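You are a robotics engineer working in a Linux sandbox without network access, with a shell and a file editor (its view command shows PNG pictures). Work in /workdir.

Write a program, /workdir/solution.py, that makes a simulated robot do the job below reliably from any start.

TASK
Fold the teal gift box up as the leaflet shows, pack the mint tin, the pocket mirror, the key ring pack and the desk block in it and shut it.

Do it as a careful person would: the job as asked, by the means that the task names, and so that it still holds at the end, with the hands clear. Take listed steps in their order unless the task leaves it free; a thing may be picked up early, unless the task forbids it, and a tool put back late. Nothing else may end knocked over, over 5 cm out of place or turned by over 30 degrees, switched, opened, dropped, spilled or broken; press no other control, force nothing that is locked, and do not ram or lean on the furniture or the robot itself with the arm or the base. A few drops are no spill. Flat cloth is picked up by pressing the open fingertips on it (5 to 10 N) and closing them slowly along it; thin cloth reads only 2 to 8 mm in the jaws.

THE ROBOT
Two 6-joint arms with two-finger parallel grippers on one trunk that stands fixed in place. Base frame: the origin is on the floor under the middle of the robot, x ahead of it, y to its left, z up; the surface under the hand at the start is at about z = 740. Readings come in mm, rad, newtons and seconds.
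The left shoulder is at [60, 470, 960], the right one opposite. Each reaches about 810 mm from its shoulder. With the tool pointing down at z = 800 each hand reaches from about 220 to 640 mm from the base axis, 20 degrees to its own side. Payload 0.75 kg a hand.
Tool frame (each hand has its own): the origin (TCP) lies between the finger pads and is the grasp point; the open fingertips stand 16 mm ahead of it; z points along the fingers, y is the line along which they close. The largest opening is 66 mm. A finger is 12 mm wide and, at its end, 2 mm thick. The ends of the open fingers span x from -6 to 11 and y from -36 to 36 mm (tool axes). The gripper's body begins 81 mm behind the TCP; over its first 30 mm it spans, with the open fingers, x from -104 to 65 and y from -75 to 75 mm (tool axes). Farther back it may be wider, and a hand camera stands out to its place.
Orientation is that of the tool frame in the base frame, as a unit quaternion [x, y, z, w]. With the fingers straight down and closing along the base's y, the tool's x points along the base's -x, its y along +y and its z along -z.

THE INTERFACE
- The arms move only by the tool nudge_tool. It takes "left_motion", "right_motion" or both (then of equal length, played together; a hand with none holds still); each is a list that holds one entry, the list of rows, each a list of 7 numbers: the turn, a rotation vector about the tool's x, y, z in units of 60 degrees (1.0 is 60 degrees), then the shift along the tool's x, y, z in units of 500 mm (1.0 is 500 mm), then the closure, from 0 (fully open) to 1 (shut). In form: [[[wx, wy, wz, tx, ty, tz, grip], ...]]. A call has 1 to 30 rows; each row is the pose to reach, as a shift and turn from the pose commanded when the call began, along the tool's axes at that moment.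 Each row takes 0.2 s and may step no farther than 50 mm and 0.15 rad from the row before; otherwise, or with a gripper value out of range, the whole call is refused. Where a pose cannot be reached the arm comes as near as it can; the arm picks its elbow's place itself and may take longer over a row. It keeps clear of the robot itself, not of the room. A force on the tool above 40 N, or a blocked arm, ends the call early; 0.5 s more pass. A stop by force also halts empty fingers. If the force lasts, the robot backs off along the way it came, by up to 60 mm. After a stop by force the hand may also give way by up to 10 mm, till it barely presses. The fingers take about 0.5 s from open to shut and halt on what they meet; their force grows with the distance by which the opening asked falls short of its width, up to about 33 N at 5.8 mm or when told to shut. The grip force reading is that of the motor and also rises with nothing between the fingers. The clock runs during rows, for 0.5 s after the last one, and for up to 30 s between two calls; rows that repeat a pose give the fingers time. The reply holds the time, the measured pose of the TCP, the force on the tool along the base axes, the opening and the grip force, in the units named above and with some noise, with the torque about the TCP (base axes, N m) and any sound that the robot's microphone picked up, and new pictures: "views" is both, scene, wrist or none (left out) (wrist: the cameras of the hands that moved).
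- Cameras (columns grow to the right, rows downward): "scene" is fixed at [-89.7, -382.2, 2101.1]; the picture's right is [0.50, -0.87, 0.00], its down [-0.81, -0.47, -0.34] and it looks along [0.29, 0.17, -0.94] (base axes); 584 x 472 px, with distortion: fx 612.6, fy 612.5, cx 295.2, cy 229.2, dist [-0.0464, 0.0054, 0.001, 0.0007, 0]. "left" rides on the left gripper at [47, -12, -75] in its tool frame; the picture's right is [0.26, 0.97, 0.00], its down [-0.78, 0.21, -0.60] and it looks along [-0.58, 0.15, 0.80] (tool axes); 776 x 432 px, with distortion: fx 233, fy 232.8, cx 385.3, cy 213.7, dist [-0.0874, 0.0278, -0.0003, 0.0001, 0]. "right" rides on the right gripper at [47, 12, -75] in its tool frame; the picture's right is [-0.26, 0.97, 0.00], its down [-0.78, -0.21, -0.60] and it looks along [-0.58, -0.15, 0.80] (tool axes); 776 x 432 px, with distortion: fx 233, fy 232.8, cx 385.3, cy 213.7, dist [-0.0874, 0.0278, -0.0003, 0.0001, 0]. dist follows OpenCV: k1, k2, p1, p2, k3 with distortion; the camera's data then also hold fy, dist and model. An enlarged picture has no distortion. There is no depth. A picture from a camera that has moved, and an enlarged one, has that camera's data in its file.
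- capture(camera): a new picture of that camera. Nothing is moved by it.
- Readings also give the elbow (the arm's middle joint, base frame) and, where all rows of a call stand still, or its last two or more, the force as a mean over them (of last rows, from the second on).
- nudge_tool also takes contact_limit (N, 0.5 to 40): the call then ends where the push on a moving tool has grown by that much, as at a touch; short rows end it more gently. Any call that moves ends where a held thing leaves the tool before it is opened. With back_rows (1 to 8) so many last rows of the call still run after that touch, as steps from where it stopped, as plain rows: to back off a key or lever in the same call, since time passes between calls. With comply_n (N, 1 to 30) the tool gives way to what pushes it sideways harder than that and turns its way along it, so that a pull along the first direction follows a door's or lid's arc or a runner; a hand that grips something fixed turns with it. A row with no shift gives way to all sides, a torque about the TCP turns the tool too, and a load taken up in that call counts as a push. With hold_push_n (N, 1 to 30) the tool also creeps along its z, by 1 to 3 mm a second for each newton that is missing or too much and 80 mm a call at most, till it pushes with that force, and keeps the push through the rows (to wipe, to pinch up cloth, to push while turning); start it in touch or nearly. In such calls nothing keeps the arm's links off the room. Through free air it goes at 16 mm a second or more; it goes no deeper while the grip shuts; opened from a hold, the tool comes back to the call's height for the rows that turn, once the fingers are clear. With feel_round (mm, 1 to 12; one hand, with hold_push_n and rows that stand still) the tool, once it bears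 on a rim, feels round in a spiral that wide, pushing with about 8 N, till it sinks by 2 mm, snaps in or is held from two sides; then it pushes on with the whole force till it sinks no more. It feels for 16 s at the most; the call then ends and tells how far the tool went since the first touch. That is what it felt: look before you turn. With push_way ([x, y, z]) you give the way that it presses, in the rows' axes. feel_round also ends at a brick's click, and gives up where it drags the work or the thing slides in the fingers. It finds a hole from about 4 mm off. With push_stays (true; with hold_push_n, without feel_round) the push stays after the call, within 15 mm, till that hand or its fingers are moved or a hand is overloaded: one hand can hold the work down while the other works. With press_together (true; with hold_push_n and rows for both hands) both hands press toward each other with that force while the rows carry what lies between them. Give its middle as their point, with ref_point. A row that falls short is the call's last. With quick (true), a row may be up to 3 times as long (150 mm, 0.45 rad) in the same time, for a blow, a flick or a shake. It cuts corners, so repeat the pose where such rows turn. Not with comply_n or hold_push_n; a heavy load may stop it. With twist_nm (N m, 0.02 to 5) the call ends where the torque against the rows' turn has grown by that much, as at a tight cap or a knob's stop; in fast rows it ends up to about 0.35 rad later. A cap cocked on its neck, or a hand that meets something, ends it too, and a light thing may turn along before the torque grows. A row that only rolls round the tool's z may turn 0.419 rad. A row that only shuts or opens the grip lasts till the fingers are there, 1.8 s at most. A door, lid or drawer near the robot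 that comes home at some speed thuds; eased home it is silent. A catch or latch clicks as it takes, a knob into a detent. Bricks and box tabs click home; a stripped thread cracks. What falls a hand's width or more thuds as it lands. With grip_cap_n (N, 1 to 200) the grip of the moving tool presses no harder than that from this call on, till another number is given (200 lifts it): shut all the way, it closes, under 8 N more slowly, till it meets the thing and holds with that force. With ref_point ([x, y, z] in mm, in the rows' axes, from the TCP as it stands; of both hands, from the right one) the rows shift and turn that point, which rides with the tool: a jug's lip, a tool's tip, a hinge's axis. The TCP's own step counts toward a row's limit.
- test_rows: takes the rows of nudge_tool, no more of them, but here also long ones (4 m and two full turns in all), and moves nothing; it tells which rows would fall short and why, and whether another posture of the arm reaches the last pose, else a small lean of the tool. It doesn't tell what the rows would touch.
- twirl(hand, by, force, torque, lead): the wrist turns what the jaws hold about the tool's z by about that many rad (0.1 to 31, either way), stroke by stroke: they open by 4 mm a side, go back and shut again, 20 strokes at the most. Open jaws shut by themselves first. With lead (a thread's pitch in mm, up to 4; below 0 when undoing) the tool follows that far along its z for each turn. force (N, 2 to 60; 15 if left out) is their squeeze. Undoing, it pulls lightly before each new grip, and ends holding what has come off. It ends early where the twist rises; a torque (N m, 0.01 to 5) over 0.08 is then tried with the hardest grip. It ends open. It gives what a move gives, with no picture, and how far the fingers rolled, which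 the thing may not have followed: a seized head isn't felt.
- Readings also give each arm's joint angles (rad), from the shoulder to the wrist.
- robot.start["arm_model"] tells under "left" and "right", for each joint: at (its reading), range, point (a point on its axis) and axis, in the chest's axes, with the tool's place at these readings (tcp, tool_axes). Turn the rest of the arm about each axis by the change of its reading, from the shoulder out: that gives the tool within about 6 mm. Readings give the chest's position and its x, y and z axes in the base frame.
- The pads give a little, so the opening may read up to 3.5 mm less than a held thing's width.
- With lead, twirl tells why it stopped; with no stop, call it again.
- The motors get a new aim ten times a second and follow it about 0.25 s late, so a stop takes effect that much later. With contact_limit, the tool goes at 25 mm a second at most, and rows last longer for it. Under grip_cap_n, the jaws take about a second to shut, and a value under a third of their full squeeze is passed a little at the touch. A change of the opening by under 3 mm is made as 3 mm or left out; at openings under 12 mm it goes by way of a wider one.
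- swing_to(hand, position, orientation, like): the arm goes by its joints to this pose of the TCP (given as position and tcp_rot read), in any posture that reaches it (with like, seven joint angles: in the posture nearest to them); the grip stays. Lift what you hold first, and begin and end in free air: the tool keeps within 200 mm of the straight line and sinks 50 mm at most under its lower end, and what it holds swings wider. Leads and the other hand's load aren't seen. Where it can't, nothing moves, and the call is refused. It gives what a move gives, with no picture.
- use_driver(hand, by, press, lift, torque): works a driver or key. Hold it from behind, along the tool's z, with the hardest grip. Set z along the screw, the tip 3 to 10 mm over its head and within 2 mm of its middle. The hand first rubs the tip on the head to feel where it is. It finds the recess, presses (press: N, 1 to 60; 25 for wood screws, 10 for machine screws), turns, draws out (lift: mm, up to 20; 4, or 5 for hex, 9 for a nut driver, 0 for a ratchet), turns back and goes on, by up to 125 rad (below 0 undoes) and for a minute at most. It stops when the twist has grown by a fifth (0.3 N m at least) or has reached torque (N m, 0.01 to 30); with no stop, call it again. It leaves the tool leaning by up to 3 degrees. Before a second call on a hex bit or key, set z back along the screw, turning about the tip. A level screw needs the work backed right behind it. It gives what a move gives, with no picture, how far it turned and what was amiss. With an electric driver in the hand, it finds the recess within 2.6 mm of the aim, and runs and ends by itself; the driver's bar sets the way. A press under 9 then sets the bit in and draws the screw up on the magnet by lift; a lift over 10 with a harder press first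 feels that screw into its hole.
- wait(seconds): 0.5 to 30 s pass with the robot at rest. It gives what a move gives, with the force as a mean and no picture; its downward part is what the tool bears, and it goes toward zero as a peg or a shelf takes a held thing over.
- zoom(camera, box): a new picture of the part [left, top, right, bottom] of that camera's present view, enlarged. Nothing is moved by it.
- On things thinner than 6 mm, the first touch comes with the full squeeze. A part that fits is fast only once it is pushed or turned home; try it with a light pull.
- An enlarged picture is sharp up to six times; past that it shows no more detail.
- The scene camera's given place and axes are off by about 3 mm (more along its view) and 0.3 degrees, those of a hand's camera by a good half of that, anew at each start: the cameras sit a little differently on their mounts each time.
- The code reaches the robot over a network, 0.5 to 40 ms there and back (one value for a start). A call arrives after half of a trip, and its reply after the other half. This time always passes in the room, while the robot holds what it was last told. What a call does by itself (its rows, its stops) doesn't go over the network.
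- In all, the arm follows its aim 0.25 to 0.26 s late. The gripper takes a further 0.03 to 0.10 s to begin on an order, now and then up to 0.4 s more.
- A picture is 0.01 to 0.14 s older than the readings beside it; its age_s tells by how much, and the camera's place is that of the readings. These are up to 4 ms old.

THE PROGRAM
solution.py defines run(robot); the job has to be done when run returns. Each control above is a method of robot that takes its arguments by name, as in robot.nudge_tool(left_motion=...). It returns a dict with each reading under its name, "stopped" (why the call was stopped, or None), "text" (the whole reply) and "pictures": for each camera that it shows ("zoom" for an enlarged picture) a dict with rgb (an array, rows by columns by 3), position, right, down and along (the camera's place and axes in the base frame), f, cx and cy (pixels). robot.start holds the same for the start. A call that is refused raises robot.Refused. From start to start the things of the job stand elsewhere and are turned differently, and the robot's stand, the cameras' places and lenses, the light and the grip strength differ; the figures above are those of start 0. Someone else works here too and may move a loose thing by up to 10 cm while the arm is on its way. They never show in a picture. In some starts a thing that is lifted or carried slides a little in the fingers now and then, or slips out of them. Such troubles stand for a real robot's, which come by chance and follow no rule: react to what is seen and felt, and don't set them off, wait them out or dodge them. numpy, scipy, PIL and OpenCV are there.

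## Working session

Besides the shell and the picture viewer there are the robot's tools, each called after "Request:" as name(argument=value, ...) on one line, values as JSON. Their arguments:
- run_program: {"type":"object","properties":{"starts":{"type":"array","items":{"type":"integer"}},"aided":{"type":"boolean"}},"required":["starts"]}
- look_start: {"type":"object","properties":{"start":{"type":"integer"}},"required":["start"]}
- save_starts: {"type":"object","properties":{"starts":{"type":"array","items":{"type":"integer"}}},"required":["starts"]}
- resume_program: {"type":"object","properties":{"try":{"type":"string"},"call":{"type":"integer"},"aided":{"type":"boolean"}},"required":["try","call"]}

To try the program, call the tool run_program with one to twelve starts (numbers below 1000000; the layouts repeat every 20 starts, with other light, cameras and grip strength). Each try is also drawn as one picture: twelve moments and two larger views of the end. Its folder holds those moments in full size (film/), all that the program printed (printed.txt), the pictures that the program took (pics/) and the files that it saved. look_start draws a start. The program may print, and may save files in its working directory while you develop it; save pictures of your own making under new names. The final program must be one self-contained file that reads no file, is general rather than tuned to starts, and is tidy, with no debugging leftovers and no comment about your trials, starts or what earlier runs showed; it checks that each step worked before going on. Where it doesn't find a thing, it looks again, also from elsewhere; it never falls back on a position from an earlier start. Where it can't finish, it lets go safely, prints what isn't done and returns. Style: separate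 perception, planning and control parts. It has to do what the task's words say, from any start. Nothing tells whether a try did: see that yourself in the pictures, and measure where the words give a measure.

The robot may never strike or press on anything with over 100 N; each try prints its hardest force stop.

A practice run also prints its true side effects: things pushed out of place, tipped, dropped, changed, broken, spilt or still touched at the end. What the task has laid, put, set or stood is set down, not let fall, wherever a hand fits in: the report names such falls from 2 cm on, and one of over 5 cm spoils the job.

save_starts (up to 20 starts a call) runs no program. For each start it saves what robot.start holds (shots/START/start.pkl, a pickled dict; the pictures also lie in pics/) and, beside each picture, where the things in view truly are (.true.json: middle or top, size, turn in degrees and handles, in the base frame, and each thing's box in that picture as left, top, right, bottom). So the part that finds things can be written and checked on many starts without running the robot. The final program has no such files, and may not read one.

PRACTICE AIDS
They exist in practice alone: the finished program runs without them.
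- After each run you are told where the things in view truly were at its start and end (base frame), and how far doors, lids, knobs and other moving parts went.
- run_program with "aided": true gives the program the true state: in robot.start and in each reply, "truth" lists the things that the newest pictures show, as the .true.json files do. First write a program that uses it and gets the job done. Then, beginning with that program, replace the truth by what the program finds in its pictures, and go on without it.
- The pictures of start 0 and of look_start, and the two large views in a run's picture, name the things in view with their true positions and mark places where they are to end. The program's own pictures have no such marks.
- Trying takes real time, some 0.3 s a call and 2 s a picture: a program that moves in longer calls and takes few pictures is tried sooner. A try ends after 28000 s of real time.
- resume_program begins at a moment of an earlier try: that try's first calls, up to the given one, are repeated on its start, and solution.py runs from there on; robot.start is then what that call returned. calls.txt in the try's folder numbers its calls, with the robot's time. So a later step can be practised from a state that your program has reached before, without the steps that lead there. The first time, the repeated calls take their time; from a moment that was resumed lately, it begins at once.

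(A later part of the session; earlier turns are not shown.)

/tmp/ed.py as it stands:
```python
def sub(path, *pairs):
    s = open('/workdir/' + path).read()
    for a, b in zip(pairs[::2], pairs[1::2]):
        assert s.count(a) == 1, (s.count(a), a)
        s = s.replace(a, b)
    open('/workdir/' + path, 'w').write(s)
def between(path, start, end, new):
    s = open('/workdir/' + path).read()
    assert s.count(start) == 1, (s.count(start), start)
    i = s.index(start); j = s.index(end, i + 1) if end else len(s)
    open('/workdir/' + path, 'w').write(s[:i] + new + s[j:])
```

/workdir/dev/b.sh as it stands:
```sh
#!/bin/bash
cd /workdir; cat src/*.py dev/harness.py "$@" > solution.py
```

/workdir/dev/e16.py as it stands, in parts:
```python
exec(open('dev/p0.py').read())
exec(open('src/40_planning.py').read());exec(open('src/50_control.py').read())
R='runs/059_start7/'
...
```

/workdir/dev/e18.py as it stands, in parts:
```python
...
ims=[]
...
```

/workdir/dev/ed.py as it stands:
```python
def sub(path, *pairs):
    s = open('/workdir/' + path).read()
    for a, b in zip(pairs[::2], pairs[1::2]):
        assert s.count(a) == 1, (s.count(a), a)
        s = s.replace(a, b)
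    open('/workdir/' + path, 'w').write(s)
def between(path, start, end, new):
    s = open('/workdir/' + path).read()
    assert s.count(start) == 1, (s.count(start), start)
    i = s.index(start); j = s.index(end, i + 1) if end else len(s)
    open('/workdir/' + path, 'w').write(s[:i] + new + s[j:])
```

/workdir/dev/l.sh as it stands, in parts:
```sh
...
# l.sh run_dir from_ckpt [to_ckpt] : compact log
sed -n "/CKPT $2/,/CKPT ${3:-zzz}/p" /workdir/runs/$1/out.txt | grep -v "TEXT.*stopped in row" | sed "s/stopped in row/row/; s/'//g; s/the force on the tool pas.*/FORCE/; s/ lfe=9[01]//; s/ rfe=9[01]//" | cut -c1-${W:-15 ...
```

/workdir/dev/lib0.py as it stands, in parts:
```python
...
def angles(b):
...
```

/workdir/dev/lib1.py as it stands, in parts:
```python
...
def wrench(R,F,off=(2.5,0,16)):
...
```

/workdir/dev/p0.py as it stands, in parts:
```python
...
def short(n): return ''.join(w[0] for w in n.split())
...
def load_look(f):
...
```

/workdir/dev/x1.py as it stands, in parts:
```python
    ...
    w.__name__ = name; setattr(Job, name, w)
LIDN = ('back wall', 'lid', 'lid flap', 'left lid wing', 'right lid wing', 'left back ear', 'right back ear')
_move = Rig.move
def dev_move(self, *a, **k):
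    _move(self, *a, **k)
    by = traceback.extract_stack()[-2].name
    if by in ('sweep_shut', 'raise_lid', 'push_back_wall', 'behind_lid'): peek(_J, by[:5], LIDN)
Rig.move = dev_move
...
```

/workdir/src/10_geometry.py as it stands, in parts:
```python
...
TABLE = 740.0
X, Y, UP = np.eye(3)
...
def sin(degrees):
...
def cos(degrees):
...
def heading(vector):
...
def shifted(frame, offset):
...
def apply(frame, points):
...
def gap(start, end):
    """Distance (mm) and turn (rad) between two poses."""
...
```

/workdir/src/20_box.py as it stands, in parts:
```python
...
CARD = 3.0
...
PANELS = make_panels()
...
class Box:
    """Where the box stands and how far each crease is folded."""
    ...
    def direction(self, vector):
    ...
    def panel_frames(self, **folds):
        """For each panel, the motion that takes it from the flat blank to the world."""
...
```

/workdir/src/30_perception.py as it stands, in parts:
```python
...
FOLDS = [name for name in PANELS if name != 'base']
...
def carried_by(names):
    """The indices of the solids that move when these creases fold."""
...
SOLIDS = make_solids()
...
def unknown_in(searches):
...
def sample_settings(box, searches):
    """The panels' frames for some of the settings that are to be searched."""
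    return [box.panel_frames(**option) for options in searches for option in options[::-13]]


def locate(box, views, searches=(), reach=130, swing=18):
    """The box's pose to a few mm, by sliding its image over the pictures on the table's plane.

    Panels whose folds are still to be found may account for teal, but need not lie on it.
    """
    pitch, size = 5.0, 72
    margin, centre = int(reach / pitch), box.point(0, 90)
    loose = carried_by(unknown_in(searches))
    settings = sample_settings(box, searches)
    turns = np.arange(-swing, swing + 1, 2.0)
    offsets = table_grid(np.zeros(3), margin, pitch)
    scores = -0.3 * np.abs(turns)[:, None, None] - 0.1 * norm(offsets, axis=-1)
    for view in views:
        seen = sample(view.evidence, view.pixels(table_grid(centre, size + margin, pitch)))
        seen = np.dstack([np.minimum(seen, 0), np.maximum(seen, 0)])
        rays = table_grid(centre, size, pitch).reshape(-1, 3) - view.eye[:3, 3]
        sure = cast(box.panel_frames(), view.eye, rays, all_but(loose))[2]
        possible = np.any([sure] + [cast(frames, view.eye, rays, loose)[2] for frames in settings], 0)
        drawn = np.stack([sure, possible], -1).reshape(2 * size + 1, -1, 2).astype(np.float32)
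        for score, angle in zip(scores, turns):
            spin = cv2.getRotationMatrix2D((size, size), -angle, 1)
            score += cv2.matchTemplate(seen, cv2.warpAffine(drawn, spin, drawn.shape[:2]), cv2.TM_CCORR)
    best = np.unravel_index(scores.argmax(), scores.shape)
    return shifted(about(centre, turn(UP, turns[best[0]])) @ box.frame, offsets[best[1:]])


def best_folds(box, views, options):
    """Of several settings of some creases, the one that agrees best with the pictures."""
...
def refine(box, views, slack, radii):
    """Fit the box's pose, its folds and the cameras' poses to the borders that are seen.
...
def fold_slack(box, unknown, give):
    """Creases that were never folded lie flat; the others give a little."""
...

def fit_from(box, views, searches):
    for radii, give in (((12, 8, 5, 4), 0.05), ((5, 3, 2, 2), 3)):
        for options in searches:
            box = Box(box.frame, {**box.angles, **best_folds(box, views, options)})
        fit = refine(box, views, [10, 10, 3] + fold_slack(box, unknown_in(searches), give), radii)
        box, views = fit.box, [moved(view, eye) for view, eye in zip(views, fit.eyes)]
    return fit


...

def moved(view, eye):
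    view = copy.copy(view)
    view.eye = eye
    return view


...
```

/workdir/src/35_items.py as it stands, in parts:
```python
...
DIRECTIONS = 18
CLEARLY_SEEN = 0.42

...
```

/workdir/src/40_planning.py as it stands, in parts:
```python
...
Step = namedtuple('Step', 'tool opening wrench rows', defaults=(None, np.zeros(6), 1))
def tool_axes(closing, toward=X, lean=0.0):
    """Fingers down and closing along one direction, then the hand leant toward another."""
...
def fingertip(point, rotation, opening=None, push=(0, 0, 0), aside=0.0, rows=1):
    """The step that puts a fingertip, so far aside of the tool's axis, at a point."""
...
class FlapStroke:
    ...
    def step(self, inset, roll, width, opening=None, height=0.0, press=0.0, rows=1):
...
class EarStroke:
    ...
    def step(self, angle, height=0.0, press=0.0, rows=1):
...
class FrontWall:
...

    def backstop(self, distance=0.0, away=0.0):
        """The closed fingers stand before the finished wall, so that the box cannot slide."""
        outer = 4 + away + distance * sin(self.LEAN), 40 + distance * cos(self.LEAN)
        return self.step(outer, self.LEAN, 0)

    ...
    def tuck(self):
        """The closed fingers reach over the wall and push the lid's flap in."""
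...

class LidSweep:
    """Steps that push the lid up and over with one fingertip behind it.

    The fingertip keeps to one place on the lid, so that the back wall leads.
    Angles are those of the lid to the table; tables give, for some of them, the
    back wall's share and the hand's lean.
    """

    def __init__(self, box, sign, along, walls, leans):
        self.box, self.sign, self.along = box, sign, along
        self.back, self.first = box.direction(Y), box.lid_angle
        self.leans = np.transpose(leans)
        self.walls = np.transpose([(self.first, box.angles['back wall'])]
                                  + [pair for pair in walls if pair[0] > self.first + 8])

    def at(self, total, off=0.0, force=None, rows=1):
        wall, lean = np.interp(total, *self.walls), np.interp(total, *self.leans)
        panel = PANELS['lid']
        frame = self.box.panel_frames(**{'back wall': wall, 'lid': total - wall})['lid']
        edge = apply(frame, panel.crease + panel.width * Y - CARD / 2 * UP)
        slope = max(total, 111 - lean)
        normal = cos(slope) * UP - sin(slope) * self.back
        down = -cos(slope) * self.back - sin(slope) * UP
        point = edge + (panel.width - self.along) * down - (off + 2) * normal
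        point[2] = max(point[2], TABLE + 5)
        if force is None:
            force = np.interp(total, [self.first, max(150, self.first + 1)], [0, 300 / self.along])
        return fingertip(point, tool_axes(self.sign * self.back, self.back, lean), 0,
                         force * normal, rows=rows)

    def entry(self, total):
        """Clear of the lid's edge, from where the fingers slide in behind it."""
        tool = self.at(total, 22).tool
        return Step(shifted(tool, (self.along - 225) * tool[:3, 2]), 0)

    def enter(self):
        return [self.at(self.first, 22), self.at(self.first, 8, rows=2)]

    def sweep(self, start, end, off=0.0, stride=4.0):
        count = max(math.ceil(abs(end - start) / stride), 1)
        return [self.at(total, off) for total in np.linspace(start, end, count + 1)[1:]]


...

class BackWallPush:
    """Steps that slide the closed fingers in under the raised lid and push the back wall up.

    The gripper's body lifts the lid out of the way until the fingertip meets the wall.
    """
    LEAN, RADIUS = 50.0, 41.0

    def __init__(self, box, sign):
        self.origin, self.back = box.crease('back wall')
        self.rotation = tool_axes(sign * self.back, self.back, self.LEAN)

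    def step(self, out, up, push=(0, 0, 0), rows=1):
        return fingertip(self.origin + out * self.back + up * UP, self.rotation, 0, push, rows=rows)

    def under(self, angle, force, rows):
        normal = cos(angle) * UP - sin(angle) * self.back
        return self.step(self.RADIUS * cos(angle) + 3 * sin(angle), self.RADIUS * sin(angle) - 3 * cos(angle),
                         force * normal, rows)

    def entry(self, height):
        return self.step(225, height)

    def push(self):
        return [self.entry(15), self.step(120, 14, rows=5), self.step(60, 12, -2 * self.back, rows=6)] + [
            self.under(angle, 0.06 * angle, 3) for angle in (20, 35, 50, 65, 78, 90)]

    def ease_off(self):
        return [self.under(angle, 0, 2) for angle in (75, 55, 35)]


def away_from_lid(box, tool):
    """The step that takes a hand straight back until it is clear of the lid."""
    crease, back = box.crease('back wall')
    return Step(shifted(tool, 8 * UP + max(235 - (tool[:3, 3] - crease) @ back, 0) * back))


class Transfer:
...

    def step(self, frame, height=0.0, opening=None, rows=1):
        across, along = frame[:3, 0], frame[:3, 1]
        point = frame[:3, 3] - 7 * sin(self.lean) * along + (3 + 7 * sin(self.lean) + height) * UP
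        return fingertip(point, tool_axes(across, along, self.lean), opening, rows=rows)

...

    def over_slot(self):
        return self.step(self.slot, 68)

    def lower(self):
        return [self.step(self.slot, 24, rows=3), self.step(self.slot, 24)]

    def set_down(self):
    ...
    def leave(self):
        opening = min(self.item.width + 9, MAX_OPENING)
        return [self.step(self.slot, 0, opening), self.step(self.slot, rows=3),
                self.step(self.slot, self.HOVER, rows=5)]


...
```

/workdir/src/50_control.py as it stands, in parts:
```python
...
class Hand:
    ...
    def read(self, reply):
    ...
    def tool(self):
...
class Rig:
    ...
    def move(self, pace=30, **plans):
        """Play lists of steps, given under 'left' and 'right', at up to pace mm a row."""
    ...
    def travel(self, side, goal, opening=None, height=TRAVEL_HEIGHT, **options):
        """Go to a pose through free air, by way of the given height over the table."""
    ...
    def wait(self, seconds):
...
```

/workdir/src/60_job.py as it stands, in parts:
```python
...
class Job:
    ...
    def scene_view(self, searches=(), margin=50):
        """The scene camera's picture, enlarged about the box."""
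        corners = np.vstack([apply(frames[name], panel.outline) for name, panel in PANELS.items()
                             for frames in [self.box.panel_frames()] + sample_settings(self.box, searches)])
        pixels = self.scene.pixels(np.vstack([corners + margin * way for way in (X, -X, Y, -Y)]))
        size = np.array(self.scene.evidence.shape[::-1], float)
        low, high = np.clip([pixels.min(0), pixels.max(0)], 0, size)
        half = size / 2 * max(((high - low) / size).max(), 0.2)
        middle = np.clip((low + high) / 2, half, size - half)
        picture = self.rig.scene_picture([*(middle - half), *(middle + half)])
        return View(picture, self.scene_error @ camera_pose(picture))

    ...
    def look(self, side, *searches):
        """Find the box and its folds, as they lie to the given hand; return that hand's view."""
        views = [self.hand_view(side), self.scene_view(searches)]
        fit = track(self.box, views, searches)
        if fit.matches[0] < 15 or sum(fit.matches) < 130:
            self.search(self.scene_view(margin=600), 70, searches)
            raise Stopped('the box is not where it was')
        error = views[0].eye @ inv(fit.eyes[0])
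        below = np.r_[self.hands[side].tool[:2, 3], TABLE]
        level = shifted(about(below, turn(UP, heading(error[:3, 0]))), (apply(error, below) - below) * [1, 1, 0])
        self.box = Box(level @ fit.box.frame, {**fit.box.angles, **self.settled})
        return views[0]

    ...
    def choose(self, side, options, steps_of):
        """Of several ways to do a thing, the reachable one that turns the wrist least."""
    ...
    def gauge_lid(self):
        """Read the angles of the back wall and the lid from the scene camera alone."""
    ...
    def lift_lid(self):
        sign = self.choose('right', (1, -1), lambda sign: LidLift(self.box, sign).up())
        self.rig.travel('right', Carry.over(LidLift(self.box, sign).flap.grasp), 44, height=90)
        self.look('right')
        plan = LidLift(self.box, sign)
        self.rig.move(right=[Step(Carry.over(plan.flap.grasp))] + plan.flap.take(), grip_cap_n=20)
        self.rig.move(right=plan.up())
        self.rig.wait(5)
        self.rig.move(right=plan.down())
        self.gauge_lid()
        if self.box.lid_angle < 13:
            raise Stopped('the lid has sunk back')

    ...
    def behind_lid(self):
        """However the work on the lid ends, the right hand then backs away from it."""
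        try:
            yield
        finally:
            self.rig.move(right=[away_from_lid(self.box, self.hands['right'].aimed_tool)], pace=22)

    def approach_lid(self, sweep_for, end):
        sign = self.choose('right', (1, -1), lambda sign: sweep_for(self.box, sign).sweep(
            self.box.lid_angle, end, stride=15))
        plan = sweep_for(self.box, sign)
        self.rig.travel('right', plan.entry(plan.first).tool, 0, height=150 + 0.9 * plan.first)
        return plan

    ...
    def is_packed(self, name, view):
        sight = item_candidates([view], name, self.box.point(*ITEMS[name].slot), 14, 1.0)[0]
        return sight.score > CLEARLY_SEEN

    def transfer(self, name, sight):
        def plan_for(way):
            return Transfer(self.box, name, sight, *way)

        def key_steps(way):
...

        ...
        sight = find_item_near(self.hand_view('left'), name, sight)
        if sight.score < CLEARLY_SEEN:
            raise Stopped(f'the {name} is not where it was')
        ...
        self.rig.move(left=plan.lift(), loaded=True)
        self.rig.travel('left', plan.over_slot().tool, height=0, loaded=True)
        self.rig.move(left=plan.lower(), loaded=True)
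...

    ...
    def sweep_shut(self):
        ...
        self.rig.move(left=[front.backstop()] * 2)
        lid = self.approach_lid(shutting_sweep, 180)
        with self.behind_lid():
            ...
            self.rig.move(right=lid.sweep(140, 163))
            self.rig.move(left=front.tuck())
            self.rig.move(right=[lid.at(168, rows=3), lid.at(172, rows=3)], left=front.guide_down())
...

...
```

```bash
cd /workdir && cat dev/p0.py | head -20; time python3 dev/e17.py 'runs/060_start*/look_*.pkl' 2>&1 | cut -c1-150 | tail -42
```

```text
import os; os.environ['OPENBLAS_NUM_THREADS']='1'
import glob,pickle,json,time,sys
for f in sorted(glob.glob('/workdir/src/[123]*.py')): exec(open(f).read())
np.set_printoptions(precision=1,suppress=True,linewidth=200)
def draw(view,box,eye=None,scale=1):
    v=moved(view,view.eye if eye is None else eye);im=cv2.resize(v.picture['rgb'],None,fx=scale,fy=scale)
    for P,c in ((teal_borders(box,v)[0],(255,0,0)),(match_borders(box,v,2)[0],(255,255,0))):
        for p in (v.pixels(P)+.5)*scale-.5: cv2.circle(im,tuple(np.round(p).astype(int).tolist()),1,c,-1)
    return im
def sheet(ims,cols,w=776,name='/workdir/pics/m.png'):
    h=max(int(i.shape[0]*w/i.shape[1]) for i in ims);o=np.zeros((h*((len(ims)-1)//cols+1),w*cols,3),np.uint8)
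    for k,i in enumerate(ims):
        i=cv2.resize(i,(w,int(i.shape[0]*w/i.shape[1])),interpolation=cv2.INTER_AREA);o[k//cols*h:k//cols*h+len(i),k%cols*w:k%cols*w+w]=i
    cv2.imwrite(name,o[...,::-1])
def short(n): return ''.join(w[0] for w in n.split())
def unpack_view(t):
    p,eye,slack=t;p=dict(p);p['rgb']=cv2.imdecode(p['rgb'],1);return View(p,eye,slack)
def load_look(f):
    d=pickle.load(open(f,'rb'));d['views']=[unpack_view(v) for v in d['views']];d['prior']=Box(*d['prior']);d['truth']=Box(*d['truth']);return d
363 mean t 0.3973623165151513
runs/060_start0 63 median [8.2 6.4 1.1] locate max [7.3 3.7 2.1] min matches 36
    0231 [ 0.1  0.5 -0.2] [158, 422] {'rbe': (2, -16)}
    0536 [ 76.8 -17.7  -9.7] [37, 220] {}
runs/060_start13 70 median [ 0.3 -4.  -0.8] locate max [7.  5.9 1.9] min matches 33
    0119 [-1.2 -0.4  0.1] [129, 390] {'rs': (-2, 7)}
    0130 [-0.9 -0.5  0.1] [135, 415] {'rfe': (8, 0), 'rs': (-3, 8), 'rbe': (8, 0)}
    0229 [-1.3 -0.4  0.1] [88, 362] {'llw': (9, 1), 'wt': (12, 1)}
    0246 [-1.  -0.4  0. ] [185, 346] {'llw': (8, 1)}
    0312 [-0.7 -0.4 -0.2] [89, 314] {'iw': (29, 37)}
    0330 [-1.5  0.3  0.1] [57, 416] {'iw': (48, 58)}
    0334 [-0.9  0.3  0.3] [163, 376] {'iw': (29, 58), 'wt': (28, 10)}
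    0347 [-0.9  0.4  0.1] [124, 360] {'iw': (31, 58), 'wt': (31, 10)}
    0610 [ 1.2  0.3 -0. ] [232, 294] {'rlw': (7, 14)}
runs/060_start15 64 median [2.3 0.4 0.4] locate max [5.6 5.8 1.4] min matches 34
    0320 [ 2.7 -4.7  0. ] [56, 255] {}
    0324 [ 3.3 -6.2 -0.3] [130, 224] {'fw': (-8, 0)}
    0337 [ 2.5 -5.1 -0. ] [137, 147] {}
    0341 [ 0.9 -4.5  0.1] [75, 215] {}
    0523 [-0.5 -0.3  0.2] [42, 257] {'lf': (40, 25)}
    0542 [ 95.  -15.1 -11.2] [34, 242] {}
runs/060_start17 40 median [-1.1  0.4 -0.2] locate max [3.7 3.1 0.9] min matches 22
    0161 [ 0.5 -0.2 -0. ] [31, 442] {}
    0276 [-0.1 -0.3  0. ] [65, 421] {'wt': (7, 0)}
    0285 [0.2 0.1 0. ] [48, 378] {'wt': (9, 0)}
    0289 [ 0.1 -0.1 -0. ] [156, 389] {'wt': (8, 0)}
    0302 [-0.  -0.   0.1] [127, 329] {'iw': (62, 71), 'wt': (10, 0)}
    0306 [ 0.2 -0.1  0. ] [22, 336] {}
    0312 [ 0.4  0.2 -0. ] [53, 309] {'iw': (57, 71), 'wt': (12, 0)}
    0316 [ 0.3 -0.1 -0.1] [141, 322] {'iw': (59, 71), 'wt': (13, 0)}
    0335 [ 0.2 -0.2  0.2] [23, 276] {}
runs/060_start3 59 median [5.8 7.6 0.4] locate max [4.1 5.1 1.1] min matches 28
    0303 [ 0.9 -0.6 -0.1] [111, 334] {'iw': (28, 54), 'wt': (45, 14)}
    0316 [ 0.9  2.2 -0.3] [119, 233] {'iw': (22, 54), 'wt': (44, 14)}
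    0348 [ 0.2  1.7 -0.3] [28, 213] {}
    0366 [-0.1 -1.4  0.3] [117, 176] {'wt': (84, 91), 'iw': (95, 88)}
runs/060_start7 67 median [-5.1 -5.  -0.3] locate max [4.  3.8 1.1] min matches 0
    0365 [ 0.3 -1.   0.1] [64, 314] {'wt': (19, 12)}
    0590 [ 7.6 -0.9 -1. ] [0, 113] {}
real	1m41.477s
user	3m17.685s
sys	0m1.453s
```

Request:
resume_program(try="060_start15", call=532, aided=true)

```text
start 15: the program ran to its end; ended at 1588 s after 270 calls; force stops 2, the hardest at 46 N; side effects: none; picture: runs/062_start15/film.png
truly, at the start (base frame, mm): teal gift box middle [377.0, -240.0, 741.0], turned -164.0 degrees; mint tin middle [297.0, 126.0, 752.0], turned -86.0 degrees; teal gift box inside top [378.0, -241.0, 743.0], turned -164.0 degrees; pocket mirror middle [402.0, 48.0, 752.0], turned -69.0 degrees; key ring pack middle [399.0, 130.0, 752.0], turned -92.0 degrees; desk block middle [298.0, 46.0, 752.0], turned -93.0 degrees; order tray middle [349.0, 87.0, 744.0], turned -89.0 degrees; teal gift box inner wall middle [327.0, -64.0, 741.0], turned to 0.0 degrees (shut 90.0, open 0.0); teal gift box front wall middle [342.0, -118.0, 741.0], turned to -0.0 degrees (shut 90.0, open 0.0); teal gift box wall top middle [334.0, -90.0, 741.0], turned to -0.0 degrees (shut 90.0, open 0.0); teal gift box right front ear middle [225.0, -151.0, 741.0], turned to -0.0 degrees (shut 90.0, open 0.0); teal gift box left front ear middle [459.0, -83.0, 741.0], turned to -0.0 degrees (shut 90.0, open 0.0); teal gift box right side middle [261.0, -273.0, 741.0], turned to 0.0 degrees (shut 90.0, open 0.0); teal gift box left side middle [494.0, -206.0, 741.0], turned to 0.0 degrees (shut 90.0, open 0.0); white printed t-shirt middle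 [436.0, 366.0, 764.0], its own corners (two of the hem, then the upper outer ends) [[429.0, 395.0, 741.0], [417.0, 373.0, 741.0], [459.0, 316.0, 741.0], [356.0, 382.0, 747.0]], the middle of its top edge [497.0, 366.0, 750.0], 23% lying open; teal gift box back wall middle [413.0, -361.0, 741.0], turned to -0.0 degrees (shut 90.0, open 0.0)
truly, at the end (base frame, mm): teal gift box middle [348.0, -89.0, 746.0], turned -158.0 degrees; mint tin middle [365.0, -27.0, 758.0], turned -155.0 degrees; teal gift box inside top [349.0, -91.0, 747.0], turned -158.0 degrees; pocket mirror middle [394.0, -92.0, 755.0], turned -73.0 degrees; key ring pack middle [299.0, -66.0, 757.0], turned -156.0 degrees; desk block middle [321.0, -128.0, 755.0], turned -68.0 degrees; teal gift box left side middle [438.0, -54.0, 771.0], turned to 89.0 degrees (shut 90.0, open 0.0); teal gift box wall top middle [313.0, 1.0, 800.0], turned to 86.0 degrees (shut 90.0, open 0.0); teal gift box left lid wing middle [470.0, -150.0, 874.0], turned to 91.4 degrees (shut 90.0, open 0.0); teal gift box inner wall middle [314.0, -2.0, 776.0], turned to 93.2 degrees (shut 90.0, open 0.0); teal gift box lid middle [393.0, -202.0, 874.0], turned to 51.1 degrees (shut 90.0, open 0.0); teal gift box front wall middle [311.0, 5.0, 775.0], turned to 89.4 degrees (shut 90.0, open 0.0); teal gift box left back ear middle [447.0, -153.0, 767.0], turned to 95.8 degrees (shut 90.0, open 0.0); teal gift box lid flap middle [380.0, -171.0, 975.0], turned to 66.5 degrees (shut 90.0, open 0.0); teal gift box right side middle [258.0, -126.0, 771.0], turned to 89.0 degrees (shut 90.0, open 0.0); teal gift box back wall middle [391.0, -199.0, 760.0], turned to 49.4 degrees (shut 90.0, open 0.0)
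truly, parts that move: teal gift box inner wall turns from 90 (shut) to 0 (open) degrees: 0 at the start, 0 to 93.2 on the way, 93.2 at the end; teal gift box front wall turns from 90 (shut) to 0 (open) degrees: -0 at the start, -0 to 90.5 on the way, 89.4 at the end; teal gift box wall top turns from 90 (shut) to 0 (open) degrees: -0 at the start, -0 to 88.4 on the way, 86 at the end; teal gift box right front ear turns from 90 (shut) to 0 (open) degrees: -0 at the start, -0 to 89.6 on the way, 89.6 at the end; teal gift box left front ear turns from 90 (shut) to 0 (open) degrees: -0 at the start, -0 to 90.9 on the way, 89.6 at the end; teal gift box right side turns from 90 (shut) to 0 (open) degrees: 0 at the start, 0 to 89.2 on the way, 89 at the end; teal gift box left side turns from 90 (shut) to 0 (open) degrees: 0 at the start, 0 to 89.1 on the way, 89 at the end; teal gift box back wall turns from 90 (shut) to 0 (open) degrees: -0 at the start, -0.6 to 90.9 on the way, 49.4 at the end
```

```bash
cd /workdir; sed "s/'//g; s/the force on the tool pas.*/FORCE/" runs/062_start15/out.txt | cut -c1-215 | tail -n +9 | head -60
```

```text
   c576 raise bw=21 l=88 lf=79 llw=94 rlw=94 [325 -123 741 190] l e[-2 4 0] F20 r e[-1 -1 -3] F-0
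   c579 raise bw=6 l=42 lf=79 llw=94 rlw=94 [325 -123 741 190] l e[-2 4 0] F20 r e[-1 1 -2] F0
   c581 behin bw=6 l=42 lf=79 rlw=94 rbe=102 [325 -123 741 190] l e[-2 4 0] F20 r e[-1 -1 -3] F1
   c586 push_ bw=91 l=42 lbe=97 rbe=102 [325 -123 741 191] l e[-2 5 0] F22 r e[4 -4 4] F1
   c589 push_ bw=51 l=49 lbe=96 rbe=102 [325 -123 741 191] l e[-2 5 0] F20 r e[-1 -0 -1] F1
   c591 behin bw=51 lbe=96 rbe=102 [325 -123 741 191] l e[-2 5 0] F20 r e[-2 -0 -1] F2
t1255 c595 l [326 -125 191] e[1.0 -1.8 -0.1] z2.9 [275, 284] bw=51 l=50
CKPT raise_back call 595 t 1255 wall 409 cpu 10
t1259 c598 l [326 -125 191] e[1.0 -1.7 -0.1] z2.5 [269, 274] bw=51 l=50
   packed? pock 0.02 [-48 16] true [-108 -153 12]   packed? desk 0.13 [55 36] true [-5 -171 12]   packed? mint 0.12 [-53 -59] true [-19 -250 12]   packed? key  0.12 [50 -56] true [-120 -234 12]
  c604 survey pock 0.51 [-2 2 9] desk 0.40 [0 0 3] mint 0.56 [1 0 1] key  0.50 [1 0 -3]
  c606 near pock 0.65 [0 3 9]
t1292 c618 l [326 -125 191] e[1.0 -1.9 -0.1] z2.2 [213, 313] bw=48 l=50
   packed? pock 0.73 [-33 21] true [-34 24 11]   packed? desk 0.11 [54 37] true [-5 -171 12]   packed? mint 0.12 [-54 -56] true [-19 -250 12]   packed? key  0.13 [50 -59] true [-120 -234 12]
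  c620 near desk 0.61 [1 0 1]
t1316 c632 l [325 -124 191] e[0.6 -1.6 0.1] z1.9 [140, 282] bw=49(46!) l=47 lf=77(66!)
   packed? pock 0.74 [-33 21] true [-33 24 11]   packed? desk 0.46 [39 25] true [39 26 11]   packed? mint 0.15 [-55 -57] true [-18 -250 12]   packed? key  0.17 [39 -40] true [-119 -235 12]
  c634 near mint 0.60 [0 1 -1]
t1342 c646 l [325 -124 191] e[0.5 -1.4 0.0] z1.7 [179, 343] bw=49(46!) l=47
   packed? pock 0.71 [-34 21] true [-33 24 11]   packed? desk 0.38 [39 26] true [39 26 11]   packed? mint 0.54 [-37 -47] true [-37 -47 11]   packed? key  0.18 [53 -42] true [-119 -237 12]
  c660 survey pock 0.66 [0 0 -2] desk 0.36 [3 -2 4] mint 0.66 [1 2 -1] key  0.49 [2 0 -3]
  c662 near desk 0.48 [2 -1 0]
t1386 c674 l [325 -124 191] e[1.2 -1.5 0.3] z2.0 [177, 337] bw=49 l=48
   packed? pock 0.71 [-34 21] true [-34 24 11]   packed? desk 0.37 [41 26] true [41 25 11]   packed? mint 0.54 [-37 -47] true [-38 -47 11]   packed? key  0.17 [53 -46] true [-119 -237 12]
  c688 survey pock 0.65 [0 0 -2] desk 0.36 [2 1 0] mint 0.57 [1 2 -1] key  0.51 [2 0 -3]
  c690 near desk 0.45 [1 0 0]
t1430 c702 l [325 -124 191] e[0.8 -1.5 -0.2] z1.8 [180, 338] bw=49 l=48
   packed? pock 0.70 [-34 21] true [-34 24 11]   packed? desk 0.46 [40 26] true [41 27 11]   packed? mint 0.53 [-37 -47] true [-38 -46 11]   packed? key  0.17 [39 -40] true [-121 -236 12]
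  c704 near key  0.62 [-3 1 -1]
t1455 c716 l [325 -125 191] e[1.0 -1.9 -0.1] z1.8 [176, 331] bw=48 l=48
   packed? pock 0.69 [-34 21] true [-34 24 11]   packed? desk 0.44 [40 26] true [41 27 11]   packed? mint 0.53 [-37 -47] true [-38 -46 11]   packed? key  0.47 [36 -38] true [36 -38 11]
CKPT pack call 716 t 1455 wall 845 cpu 38
t1458 c719 l [325 -125 191] e[1.1 -1.8 -0.1] z1.4 [171, 332] bw=48 l=48
   c722 sweep bw=49 lbe=96 rbe=102 [324 -123 741 191] l e[1 2 -1] F3 r e[-1 -2 -3] F0
   c725 sweep bw=49 lbe=96 rbe=102 [325 -125 741 191] l e[0 1 -1] F2 r e[-1 -2 -3] F-1
   c728 sweep bw=66 l=60 lf=66 llw=94 rlw=93 [345 -113 741 198] l e[6 7 -3] F10 r e[33 -23 19] F27
  TEXT 729 [stopped in row 2 (right hand): FORCE
   c731 behin bw=48 rlw=93 lbe=96 rbe=102 [346 -113 742 199] l e[5 7 -3] F-1 r e[1 1 2] F0
  STOP c731 [shut, sweep_shut, dev_move] stopped in row 2 (right hand): FORCE
t1488 c739 l [362 -92 203] e[6.4 -4.2 -0.8] z-2.7 [109, 11] bw=48(43!) l=48(51!)
  STOP c739 [shut, overlook, dev_look] the box is not where it was
t1496 c744 l [362 -87 204] e[6.1 0.9 0.2] z-0.6 [42, 338] 
t1509 c750 l [321 -120 190] e[1.4 -1.9 0.2] z1.7 [170, 321] bw=47 l=50
   c753 sweep bw=45 l=49 lbe=96 rbe=101 [320 -118 741 190] l e[-1 1 1] F2 r e[1 -3 -1] F1
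   c756 sweep bw=45 l=49 lbe=96 rbe=101 [321 -120 741 190] l e[2 0 -0] F2 r e[1 -3 -1] F1
   c759 sweep bw=66 l=59 lf=66 llw=92 rlw=92 [341 -110 741 198] l e[6 4 -2] F6 r e[32 -24 20] F28
  TEXT 760 [stopped in row 2 (right hand): FORCE
   c762 behin bw=47 llw=91 lbe=96 rbe=102 [343 -110 741 200] l e[6 4 -2] F2 r e[-1 0 3] F0
  STOP c762 [shut, sweep_shut, dev_move] stopped in row 2 (right hand): FORCE
t1537 c769 l [424 -242 195] e[76.0 -152.4 -6.5] z-2.5 [114, 19] bw=90(43!) l=21(50!)
   c772 sweep bw=48 l=50 llw=91 lbe=96 rbe=101 [348 -89 746 202] l e[-2 -0 4] F1 r e[0 -3 -0] F0
   c775 sweep bw=48 l=50 llw=91 rlw=92 lbe=96 rbe=101 [348 -89 746 202] l e[1 1 -0] F2 r e[0 -3 -0] F1
   c778 sweep bw=48 l=50 lf=66 llw=91 rlw=92 lbe=96 rbe=101 [348 -89 746 202] l e[1 0 0] F1 r e[-2 1 -2] F0
   c780 sweep bw=48 l=50 lf=66 llw=91 rlw=92 lbe=96 rbe=101 [348 -89 746 202] l e[1 0 -0] F1 r e[-2 -1 -3] F1
   c782 sweep bw=48 l=50 lf=66 llw=91 rlw=92 lbe=96 rbe=101 [348 -89 746 202] l e[1 1 -1] F1 r e[-3 -1 -4] F0
   c784 sweep bw=48 l=50 lf=66 llw=91 rlw=92 lbe=96 rbe=101 [348 -89 746 202] l e[-1 -1 -0] F0 r e[-1 -1 -3] F2
   c786 sweep bw=48 l=50 llw=91 rlw=92 lbe=96 rbe=101 [348 -89 746 202] l e[0 -0 -0] F2 r e[-2 -1 -3] F1
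   c788 sweep bw=48 l=51 llw=91 rlw=92 lbe=96 rbe=101 [348 -89 746 202] l e[1 -0 -0] F1 r e[-2 -2 -3] F1
   c790 sweep bw=49 l=51 llw=91 rlw=92 lbe=96 rbe=101 [348 -89 746 202] l e[1 -1 0] F1 r e[-8 -6 -13] F1
   c793 sweep bw=49 l=51 lf=66 llw=91 rlw=92 lbe=96 rbe=101 [348 -89 746 202] l e[0 -1 -0] F1 r e[-1 0 1] F-3
```

```bash
cd /workdir && cat > /tmp/e3.py <<'EOF'
exec(open('/workdir/dev/ed.py').read())
between('src/30_perception.py',"def fit_from(box, views, searches):","def moved(",
'''def refolded(box, views, searches):
    for options in searches:
        box = Box(box.frame, {**box.angles, **best_folds(box, views, options)})
    return box


def fit_from(box, views, searches):
    for radii, give in (((12, 8, 5, 4), 0.05), ((5, 3, 2, 2), 3)):
        box = refolded(box, views, searches)
        fit = refine(box, views, [10, 10, 3] + fold_slack(box, unknown_in(searches), give), radii)
        box, views = fit.box, [moved(view, eye) for view, eye in zip(views, fit.eyes)]
    return fit


def track(box, views, searches):
    """Find the box again. Each search lists the settings that some creases may now have."""
    guesses = [locate(box, views, searches)]
    if gap(guesses[0], box.frame)[0] > 9:
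        guesses += [box.frame, locate(refolded(box, views, searches), views)]
    fits = [fit_from(Box(frame, box.angles), views, searches) for frame in guesses]
    return max(fits, key=lambda fit: sum(fit.matches))


''')
between('src/40_planning.py',"class LidSweep:","class BackWallPush:",
'''class LidSweep:
    """Steps that push the lid up and over with one fingertip behind it.

    Each row of the course gives the lid's angle to the table, the back wall's
    share of it, the tip's distance from the lid's crease, the lean and the force.
    """

    def __init__(self, box, sign, course):
        self.box, self.sign, self.course = box, sign, np.transpose(course)
        self.back, self.first = box.direction(Y), box.lid_angle

    def at(self, total, off=0.0, force=None, rows=1):
        wall, along, lean, push = (np.interp(total, self.course[0], column) for column in self.course[1:])
        panel = PANELS['lid']
        frame = self.box.panel_frames(**{'back wall': wall, 'lid': total - wall})['lid']
        edge = apply(frame, panel.crease + panel.width * Y - CARD / 2 * UP)
        slope = max(total, 111 - lean) if along > panel.width / 2 else total
        normal = cos(slope) * UP - sin(slope) * self.back
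        down = -cos(slope) * self.back - sin(slope) * UP
        point = edge + (panel.width - along) * down - (off + 2) * normal
        point[2] = max(point[2], TABLE + 5)
        return fingertip(point, tool_axes(self.sign * self.back, self.back, lean), 0,
                         (push if force is None else force) * normal, rows=rows)

    def enter(self):
        return [self.at(self.first, 22, 0), self.at(self.first, 8, 0, rows=2)]

    def sweep(self, start, end, off=0.0, stride=4.0):
        count = max(math.ceil(abs(end - start) / stride), 1)
        return [self.at(total, off) for total in np.linspace(start, end, count + 1)[1:]]


def raising_sweep(box, sign):
    return LidSweep(box, sign, [(box.lid_angle, box.angles['back wall'], 160, 45, 0),
                                (40, 18, 160, 45, 0.4), (98, 54, 160, 33, 1.4)])


def shutting_sweep(box, sign):
    """The wings clear the ears only if the back wall leads, so the tip starts close to it."""
    wall, lid = box.angles['back wall'], box.angles['lid']
    course = [(153, 91, 46, 34, 6), (163, 91, 115, 26, 3), (180, 91, 115, 20, 3)]
    if box.lid_angle < 145:
        upright = np.clip(98 + lid, box.lid_angle + 2, 149)
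        course = [(box.lid_angle, wall, 28, 52, 1), (upright, 90, 34, 46, 5)] + course
    return LidSweep(box, sign, course)


''')
sub('src/40_planning.py',
"""def away_from_lid(box, tool):
    \"\"\"The step that takes a hand straight back until it is clear of the lid.\"\"\"
    crease, back = box.crease('back wall')
    return Step(shifted(tool, 8 * UP + max(235 - (tool[:3, 3] - crease) @ back, 0) * back))
""","""def away_from_lid(box, tool):
    \"\"\"A pose straight behind the given one that is clear of the lid.\"\"\"
    crease, back = box.crease('back wall')
    return shifted(tool, 8 * UP + max(235 - (tool[:3, 3] - crease) @ back, 0) * back)
""",
"""    def backstop(self, distance=0.0, away=0.0):""","""    def backstop(self, distance=0.0, away=0.0, force=0.0):""",
"return self.step(outer, self.LEAN, 0)","return self.step(outer, self.LEAN, 0, (-force, 0))",
"""    def step(self, frame, height=0.0, opening=None, rows=1):
        across, along = frame[:3, 0], frame[:3, 1]
        point = frame[:3, 3] - 7 * sin(self.lean) * along + (3 + 7 * sin(self.lean) + height) * UP
""","""    def step(self, frame, height=0.0, opening=None, rows=1, short=0.0):
        across, along = frame[:3, 0], frame[:3, 1]
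        point = frame[:3, 3] + (short - 7 * sin(self.lean)) * along + (3 + 7 * sin(self.lean) + height) * UP
""",
"""    def over_slot(self):
        return self.step(self.slot, 68)

    def lower(self):
        return [self.step(self.slot, 24, rows=3), self.step(self.slot, 24)]
""","""    def before_slot(self):
        \"\"\"Over the front of the box, where the hand is well clear of the lid.\"\"\"
        return self.step(self.slot, 72, rows=3, short=self.item.slot[1] + 47)

    def lower(self):
        return [self.step(self.slot, 50, rows=2), self.step(self.slot, 24, rows=2), self.step(self.slot, 24)]
""",
"""                self.step(self.slot, self.HOVER, rows=5)]""","""                self.step(self.slot, 40, rows=3), self.before_slot()]""")
P='src/60_job.py'
sub(P,
"if fit.matches[0] < 15 or sum(fit.matches) < 130:","if fit.matches[0] < 15 or fit.matches[1] < 80:",
"plan.over_slot().tool","plan.before_slot().tool",
"return sight.score > CLEARLY_SEEN\n","return sight.score > FAINTLY_SEEN\n",
"if sight.score < CLEARLY_SEEN:","if sight.score < CLEARLY_SEEN:",
"right=[away_from_lid(self.box, self.hands['right'].aimed_tool)]","right=[Step(away_from_lid(self.box, self.hands['right'].aimed_tool))]")
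sub('src/35_items.py',"CLEARLY_SEEN = 0.42","CLEARLY_SEEN, FAINTLY_SEEN = 0.4, 0.29")
between(P,"    def approach_lid(self, sweep_for, end):","        self.gauge_lid()\n        if self.box.lid_angle < 33:",
'''    def reachable_sweep(self, sweep_for, end):
        sign = self.choose('right', (1, -1), lambda sign: sweep_for(self.box, sign).sweep(
            self.box.lid_angle, end, stride=10))
        return sweep_for(self.box, sign)

    def raise_lid(self):
        plan = self.reachable_sweep(raising_sweep, 98)
        start = plan.enter()[0].tool
        self.rig.travel('right', shifted(start, -65 * start[:3, 2]), 0, height=180)
        with self.behind_lid():
            self.rig.move(right=plan.enter() + plan.sweep(plan.first, 98))
            self.rig.wait(7)
            self.rig.move(right=plan.sweep(98, 46, 3, stride=8) + [plan.at(42, 30)])
''')
between(P,"        lid = self.approach_lid(shutting_sweep, 180)","            self.rig.move(left=front.tuck())",
'''        lid = self.reachable_sweep(shutting_sweep, 180)
        self.rig.travel('right', away_from_lid(self.box, lid.enter()[0].tool), 0)
        with self.behind_lid():
            self.rig.move(right=lid.enter(), pace=22)
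            for start, end in ((lid.first, 135), (135, 153), (153, 163)):
                if end > lid.first:
                    steps = lid.sweep(max(start, lid.first), end, stride=2.5)
                    self.rig.move(right=steps, left=[
                        front.backstop(force=step.wrench[:3] @ front.outward) for step in steps])
''')
sub('dev/x1.py',"if by in ('sweep_shut', 'raise_lid', 'push_back_wall', 'behind_lid')","if by in ('sweep_shut', 'raise_lid')",
"LIDN = ('back wall', 'lid', 'lid flap', 'left lid wing', 'right lid wing', 'left back ear', 'right back ear')","LIDN = ('back wall', 'lid', 'lid flap')")
EOF
python3 /tmp/e3.py && dev/b.sh dev/x1.py && for s in 0; do python3 dev/dry.py $s 2>&1 | tail -5; done; python3 dev/dry.py runs/062_start15/ck_pack.pkl | tail -3; cat > dev/e19.py <<'EOF'
exec(open('dev/p0.py').read())
def xyz(F): return np.r_[F[:2, 3], heading(F[:3, 0]) % 360]
for a in sys.argv[1:]:
    r,n=a.split(':');d=load_look(f'runs/{r}/look_{int(n):04d}.pkl');t=time.process_time();fit=track(d['prior'],d['views'],d['searches'])
    print(a,fit.matches,xyz(fit.box.frame)-xyz(d['truth'].frame),{short(n):(round(fit.box.angles[n]),round(d['truth'].angles[n])) for n in FOLDS if abs(fit.box.angles[n]-d['truth'].angles[n])>4},'%.1fs'%(time.process_time()-t))
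EOF
python3 dev/e19.py 062_start15:739 062_start15:769 062_start15:719 061_start15:586; ls runs/062_start15/look_* | tail -4
```

```text
0 sim 908 ['\n', 'DONE\n']
runs/062_start15/ck_pack.pkl sim 56 ['resumed /workdir/runs/062_start15/ck_pack.pkl\n', 'DONE\n']
062_start15:739 [132, 216] [ 6.3 -5.1  0. ] {} 2.6s
062_start15:769 [112, 20] [  77.7 -147.8  -10.2] {'bw': (91, 43), 'l': (21, 50)} 2.5s
062_start15:719 [154, 226] [1.4 0.4 0.1] {} 2.6s
061_start15:586 [51, 233] [1.5 0.5 0.1] {} 1.9s
runs/062_start15/look_0739.pkl
runs/062_start15/look_0744.pkl
runs/062_start15/look_0750.pkl
runs/062_start15/look_0769.pkl
```

```bash
cd /workdir && python3 - <<'EOF'
exec(open('/workdir/dev/ed.py').read())
sub('src/30_perception.py',
"""        guesses += [box.frame, locate(refolded(box, views, searches), views)]
""","""        for frame in (locate(box, views), locate(refolded(box, views, searches), views), box.frame):
            if all(gap(frame, guess)[0] > 9 for guess in guesses):
                guesses.append(frame)
""")
EOF
python3 dev/e19.py 062_start15:739 062_start15:769 062_start15:719 061_start15:586; dev/b.sh dev/x1.py;  python3 dev/dry.py runs/062_start15/ck_pack.pkl | tail -3
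```

```text
062_start15:739 [132, 216] [ 6.3 -5.1  0. ] {} 2.1s
062_start15:769 [98, 76] [ 33.2 -78.8  -0.5] {'bw': (97, 43), 'l': (12, 50)} 3.4s
062_start15:719 [154, 226] [1.4 0.4 0.1] {} 2.1s
061_start15:586 [51, 233] [1.5 0.5 0.1] {} 2.5s
runs/062_start15/ck_pack.pkl sim 56 ['resumed /workdir/runs/062_start15/ck_pack.pkl\n', 'DONE\n']
```

```bash
cd /workdir && python3 dev/e18.py 062_start15:769 062_start15:719
```

```text
062_start15:769 [98, 76] {'bw': (97, 47, 43), 'l': (12, 50, 50)}
062_start15:719 [154, 226] {}
```

View /workdir/pics/m.png

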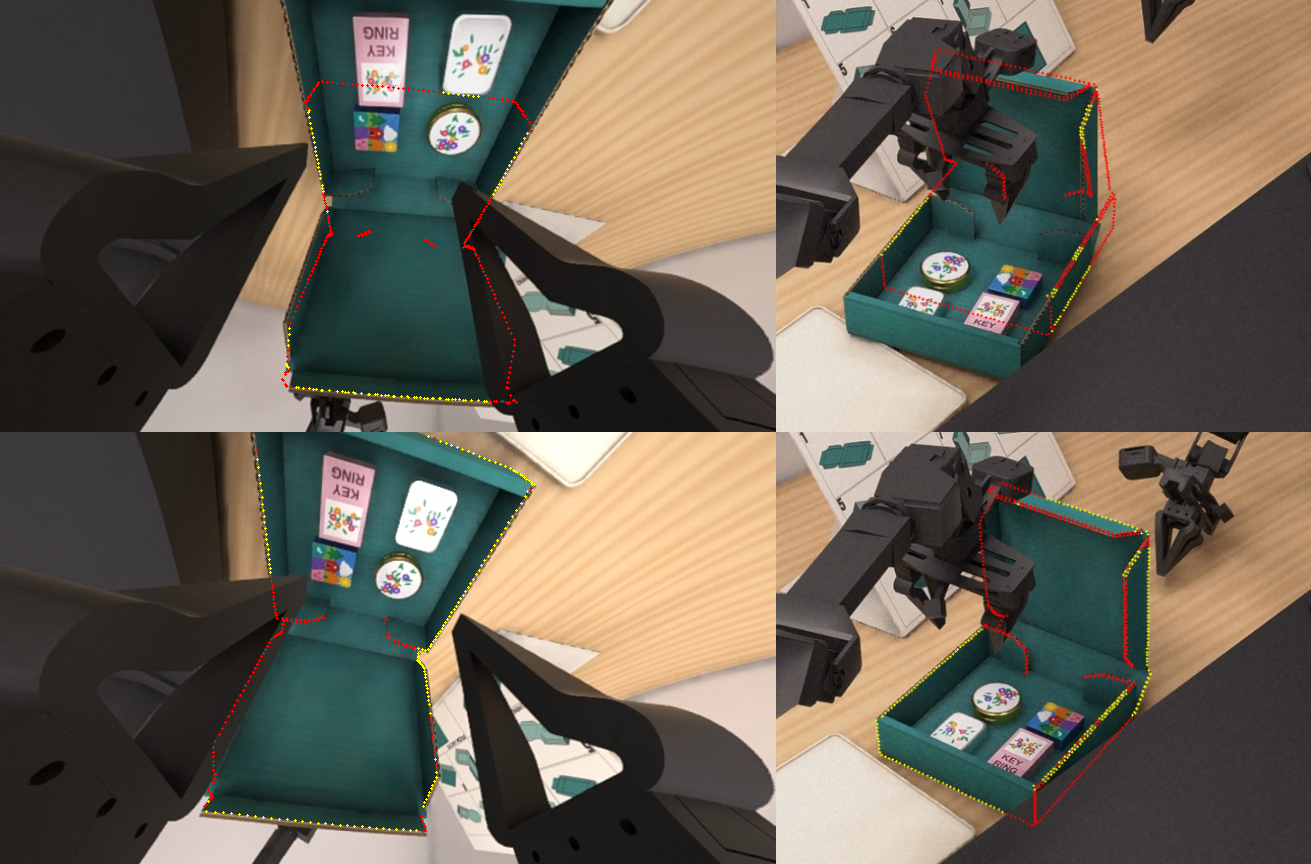

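```bash
cd /workdir && python3 - <<'EOF'
exec(open('/workdir/dev/ed.py').read())
sub('src/30_perception.py',
"""    \"\"\"The panels' frames for some of the settings that are to be searched.\"\"\"
    return [box.panel_frames(**option) for options in searches for option in options[::-13]]
""","""    \"\"\"The panels' frames as they were last known, and for some of the settings to be searched.\"\"\"
    return [box.panel_frames(**option) for options in [[{}], *searches] for option in options[::-13]]
""",
"""    Panels whose folds are still to be found may account for teal, but need not lie on it.
""","""    Panels whose folds are still to be found may account for teal, but need not lie on it;
    nor need the base of the formed box, which the items may cover.
""",
"""    loose = carried_by(unknown_in(searches))
    settings""","""    loose = carried_by(unknown_in(searches))
    if box.angles['front wall'] > 80:
        loose += [index for index, solid in enumerate(SOLIDS) if solid.panel == 'base']
    settings""")
sub('src/60_job.py',"for frames in [self.box.panel_frames()] + sample_settings(self.box, searches)])","for frames in sample_settings(self.box, searches)])")
EOF
python3 dev/e19.py 062_start15:739 062_start15:769 062_start15:719 061_start15:586 060_start0:433 060_start0:478 060_start13:379; dev/b.sh dev/x1.py;  python3 dev/dry.py runs/062_start15/ck_pack.pkl | tail -3
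```

```text
062_start15:739 [135, 214] [ 6.4 -5.1 -0.1] {} 2.4s
062_start15:769 [135, 221] [ 5.6 -4.7 -0.4] {} 2.8s
062_start15:719 [154, 226] [1.4 0.4 0.1] {} 2.2s
061_start15:586 [51, 233] [1.5 0.5 0.1] {} 2.9s
060_start0:433 [222, 324] [7.1 7.3 1.3] {} 0.3s
060_start0:478 [39, 278] [7.  7.6 1. ] {'wt': (67, 89)} 0.2s
060_start13:379 [29, 278] [ 0.1 -3.7 -0.9] {} 0.2s
runs/062_start15/ck_pack.pkl sim 56 ['resumed /workdir/runs/062_start15/ck_pack.pkl\n', 'DONE\n']
```

Request:
resume_program(try="060_start15", call=532, aided=true)

```text
start 15: the program ran to its end; ended at 1440 s after 164 calls; force stops 0; side effects: none; picture: runs/063_start15/film.png
truly, at the start (base frame, mm): teal gift box middle [377.0, -240.0, 741.0], turned -164.0 degrees; mint tin middle [297.0, 126.0, 752.0], turned -86.0 degrees; teal gift box inside top [378.0, -241.0, 743.0], turned -164.0 degrees; pocket mirror middle [402.0, 48.0, 752.0], turned -69.0 degrees; key ring pack middle [399.0, 130.0, 752.0], turned -92.0 degrees; desk block middle [298.0, 46.0, 752.0], turned -93.0 degrees; order tray middle [349.0, 87.0, 744.0], turned -89.0 degrees; teal gift box inner wall middle [327.0, -64.0, 741.0], turned to 0.0 degrees (shut 90.0, open 0.0); teal gift box front wall middle [342.0, -118.0, 741.0], turned to -0.0 degrees (shut 90.0, open 0.0); teal gift box wall top middle [334.0, -90.0, 741.0], turned to -0.0 degrees (shut 90.0, open 0.0); teal gift box right front ear middle [225.0, -151.0, 741.0], turned to -0.0 degrees (shut 90.0, open 0.0); teal gift box left front ear middle [459.0, -83.0, 741.0], turned to -0.0 degrees (shut 90.0, open 0.0); teal gift box right side middle [261.0, -273.0, 741.0], turned to 0.0 degrees (shut 90.0, open 0.0); teal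 gift box left side middle [494.0, -206.0, 741.0], turned to 0.0 degrees (shut 90.0, open 0.0); white printed t-shirt middle [436.0, 366.0, 764.0], its own corners (two of the hem, then the upper outer ends) [[429.0, 395.0, 741.0], [417.0, 373.0, 741.0], [459.0, 316.0, 741.0], [356.0, 382.0, 747.0]], the middle of its top edge [497.0, 366.0, 750.0], 23% lying open; teal gift box back wall middle [413.0, -361.0, 741.0], turned to -0.0 degrees (shut 90.0, open 0.0)
truly, at the end (base frame, mm): teal gift box middle [325.0, -128.0, 741.0], turned -169.0 degrees; teal gift box inside top [326.0, -130.0, 743.0], turned -169.0 degrees; teal gift box back wall middle [345.0, -228.0, 767.0], turned to 88.9 degrees (shut 90.0, open 0.0); white printed t-shirt middle [436.0, 366.0, 764.0], its own corners (two of the hem, then the upper outer ends) [[429.0, 395.0, 741.0], [417.0, 373.0, 741.0], [459.0, 316.0, 741.0], [356.0, 382.0, 747.0]], the middle of its top edge [497.0, 366.0, 750.0], 23% lying open; teal gift box lid middle [326.0, -134.0, 788.0], turned to 93.1 degrees (shut 90.0, open 0.0); teal gift box right lid wing middle [237.0, -149.0, 768.0], turned to 93.6 degrees (shut 90.0, open 0.0); teal gift box right side middle [230.0, -147.0, 767.0], turned to 89.8 degrees (shut 90.0, open 0.0); teal gift box left lid wing middle [415.0, -114.0, 768.0], turned to 94.0 degrees (shut 90.0, open 0.0); teal gift box left side middle [420.0, -109.0, 767.0], turned to 89.7 degrees (shut 90.0, open 0.0); order tray middle [350.0, 89.0, 744.0], turned -89.0 degrees; teal gift box wall top middle [306.0, -31.0, 792.0], turned to 88.3 degrees (shut 90.0, open 0.0); teal gift box lid flap middle [308.0, -39.0, 764.0], turned to 87.0 degrees (shut 90.0, open 0.0); teal gift box inner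 wall middle [307.0, -35.0, 767.0], turned to 90.9 degrees (shut 90.0, open 0.0); teal gift box front wall middle [306.0, -28.0, 767.0], turned to 89.4 degrees (shut 90.0, open 0.0); gift box leaflet middle [674.0, -339.0, 873.0], turned -77.0 degrees
truly, parts that move: teal gift box inner wall turns from 90 (shut) to 0 (open) degrees: 0 at the start, 0 to 90.9 on the way, 90.9 at the end; teal gift box front wall turns from 90 (shut) to 0 (open) degrees: -0 at the start, -0 to 89.4 on the way, 89.4 at the end; teal gift box wall top turns from 90 (shut) to 0 (open) degrees: -0 at the start, -0 to 88.4 on the way, 88.3 at the end; teal gift box right front ear turns from 90 (shut) to 0 (open) degrees: -0 at the start, -0 to 89.6 on the way, 89.6 at the end; teal gift box left front ear turns from 90 (shut) to 0 (open) degrees: -0 at the start, -0 to 89.6 on the way, 89.6 at the end; teal gift box right side turns from 90 (shut) to 0 (open) degrees: 0 at the start, 0 to 89.8 on the way, 89.8 at the end; teal gift box left side turns from 90 (shut) to 0 (open) degrees: 0 at the start, 0 to 89.7 on the way, 89.7 at the end; teal gift box back wall turns from 90 (shut) to 0 (open) degrees: -0 at the start, -0.4 to 90.9 on the way, 88.9 at the end
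```

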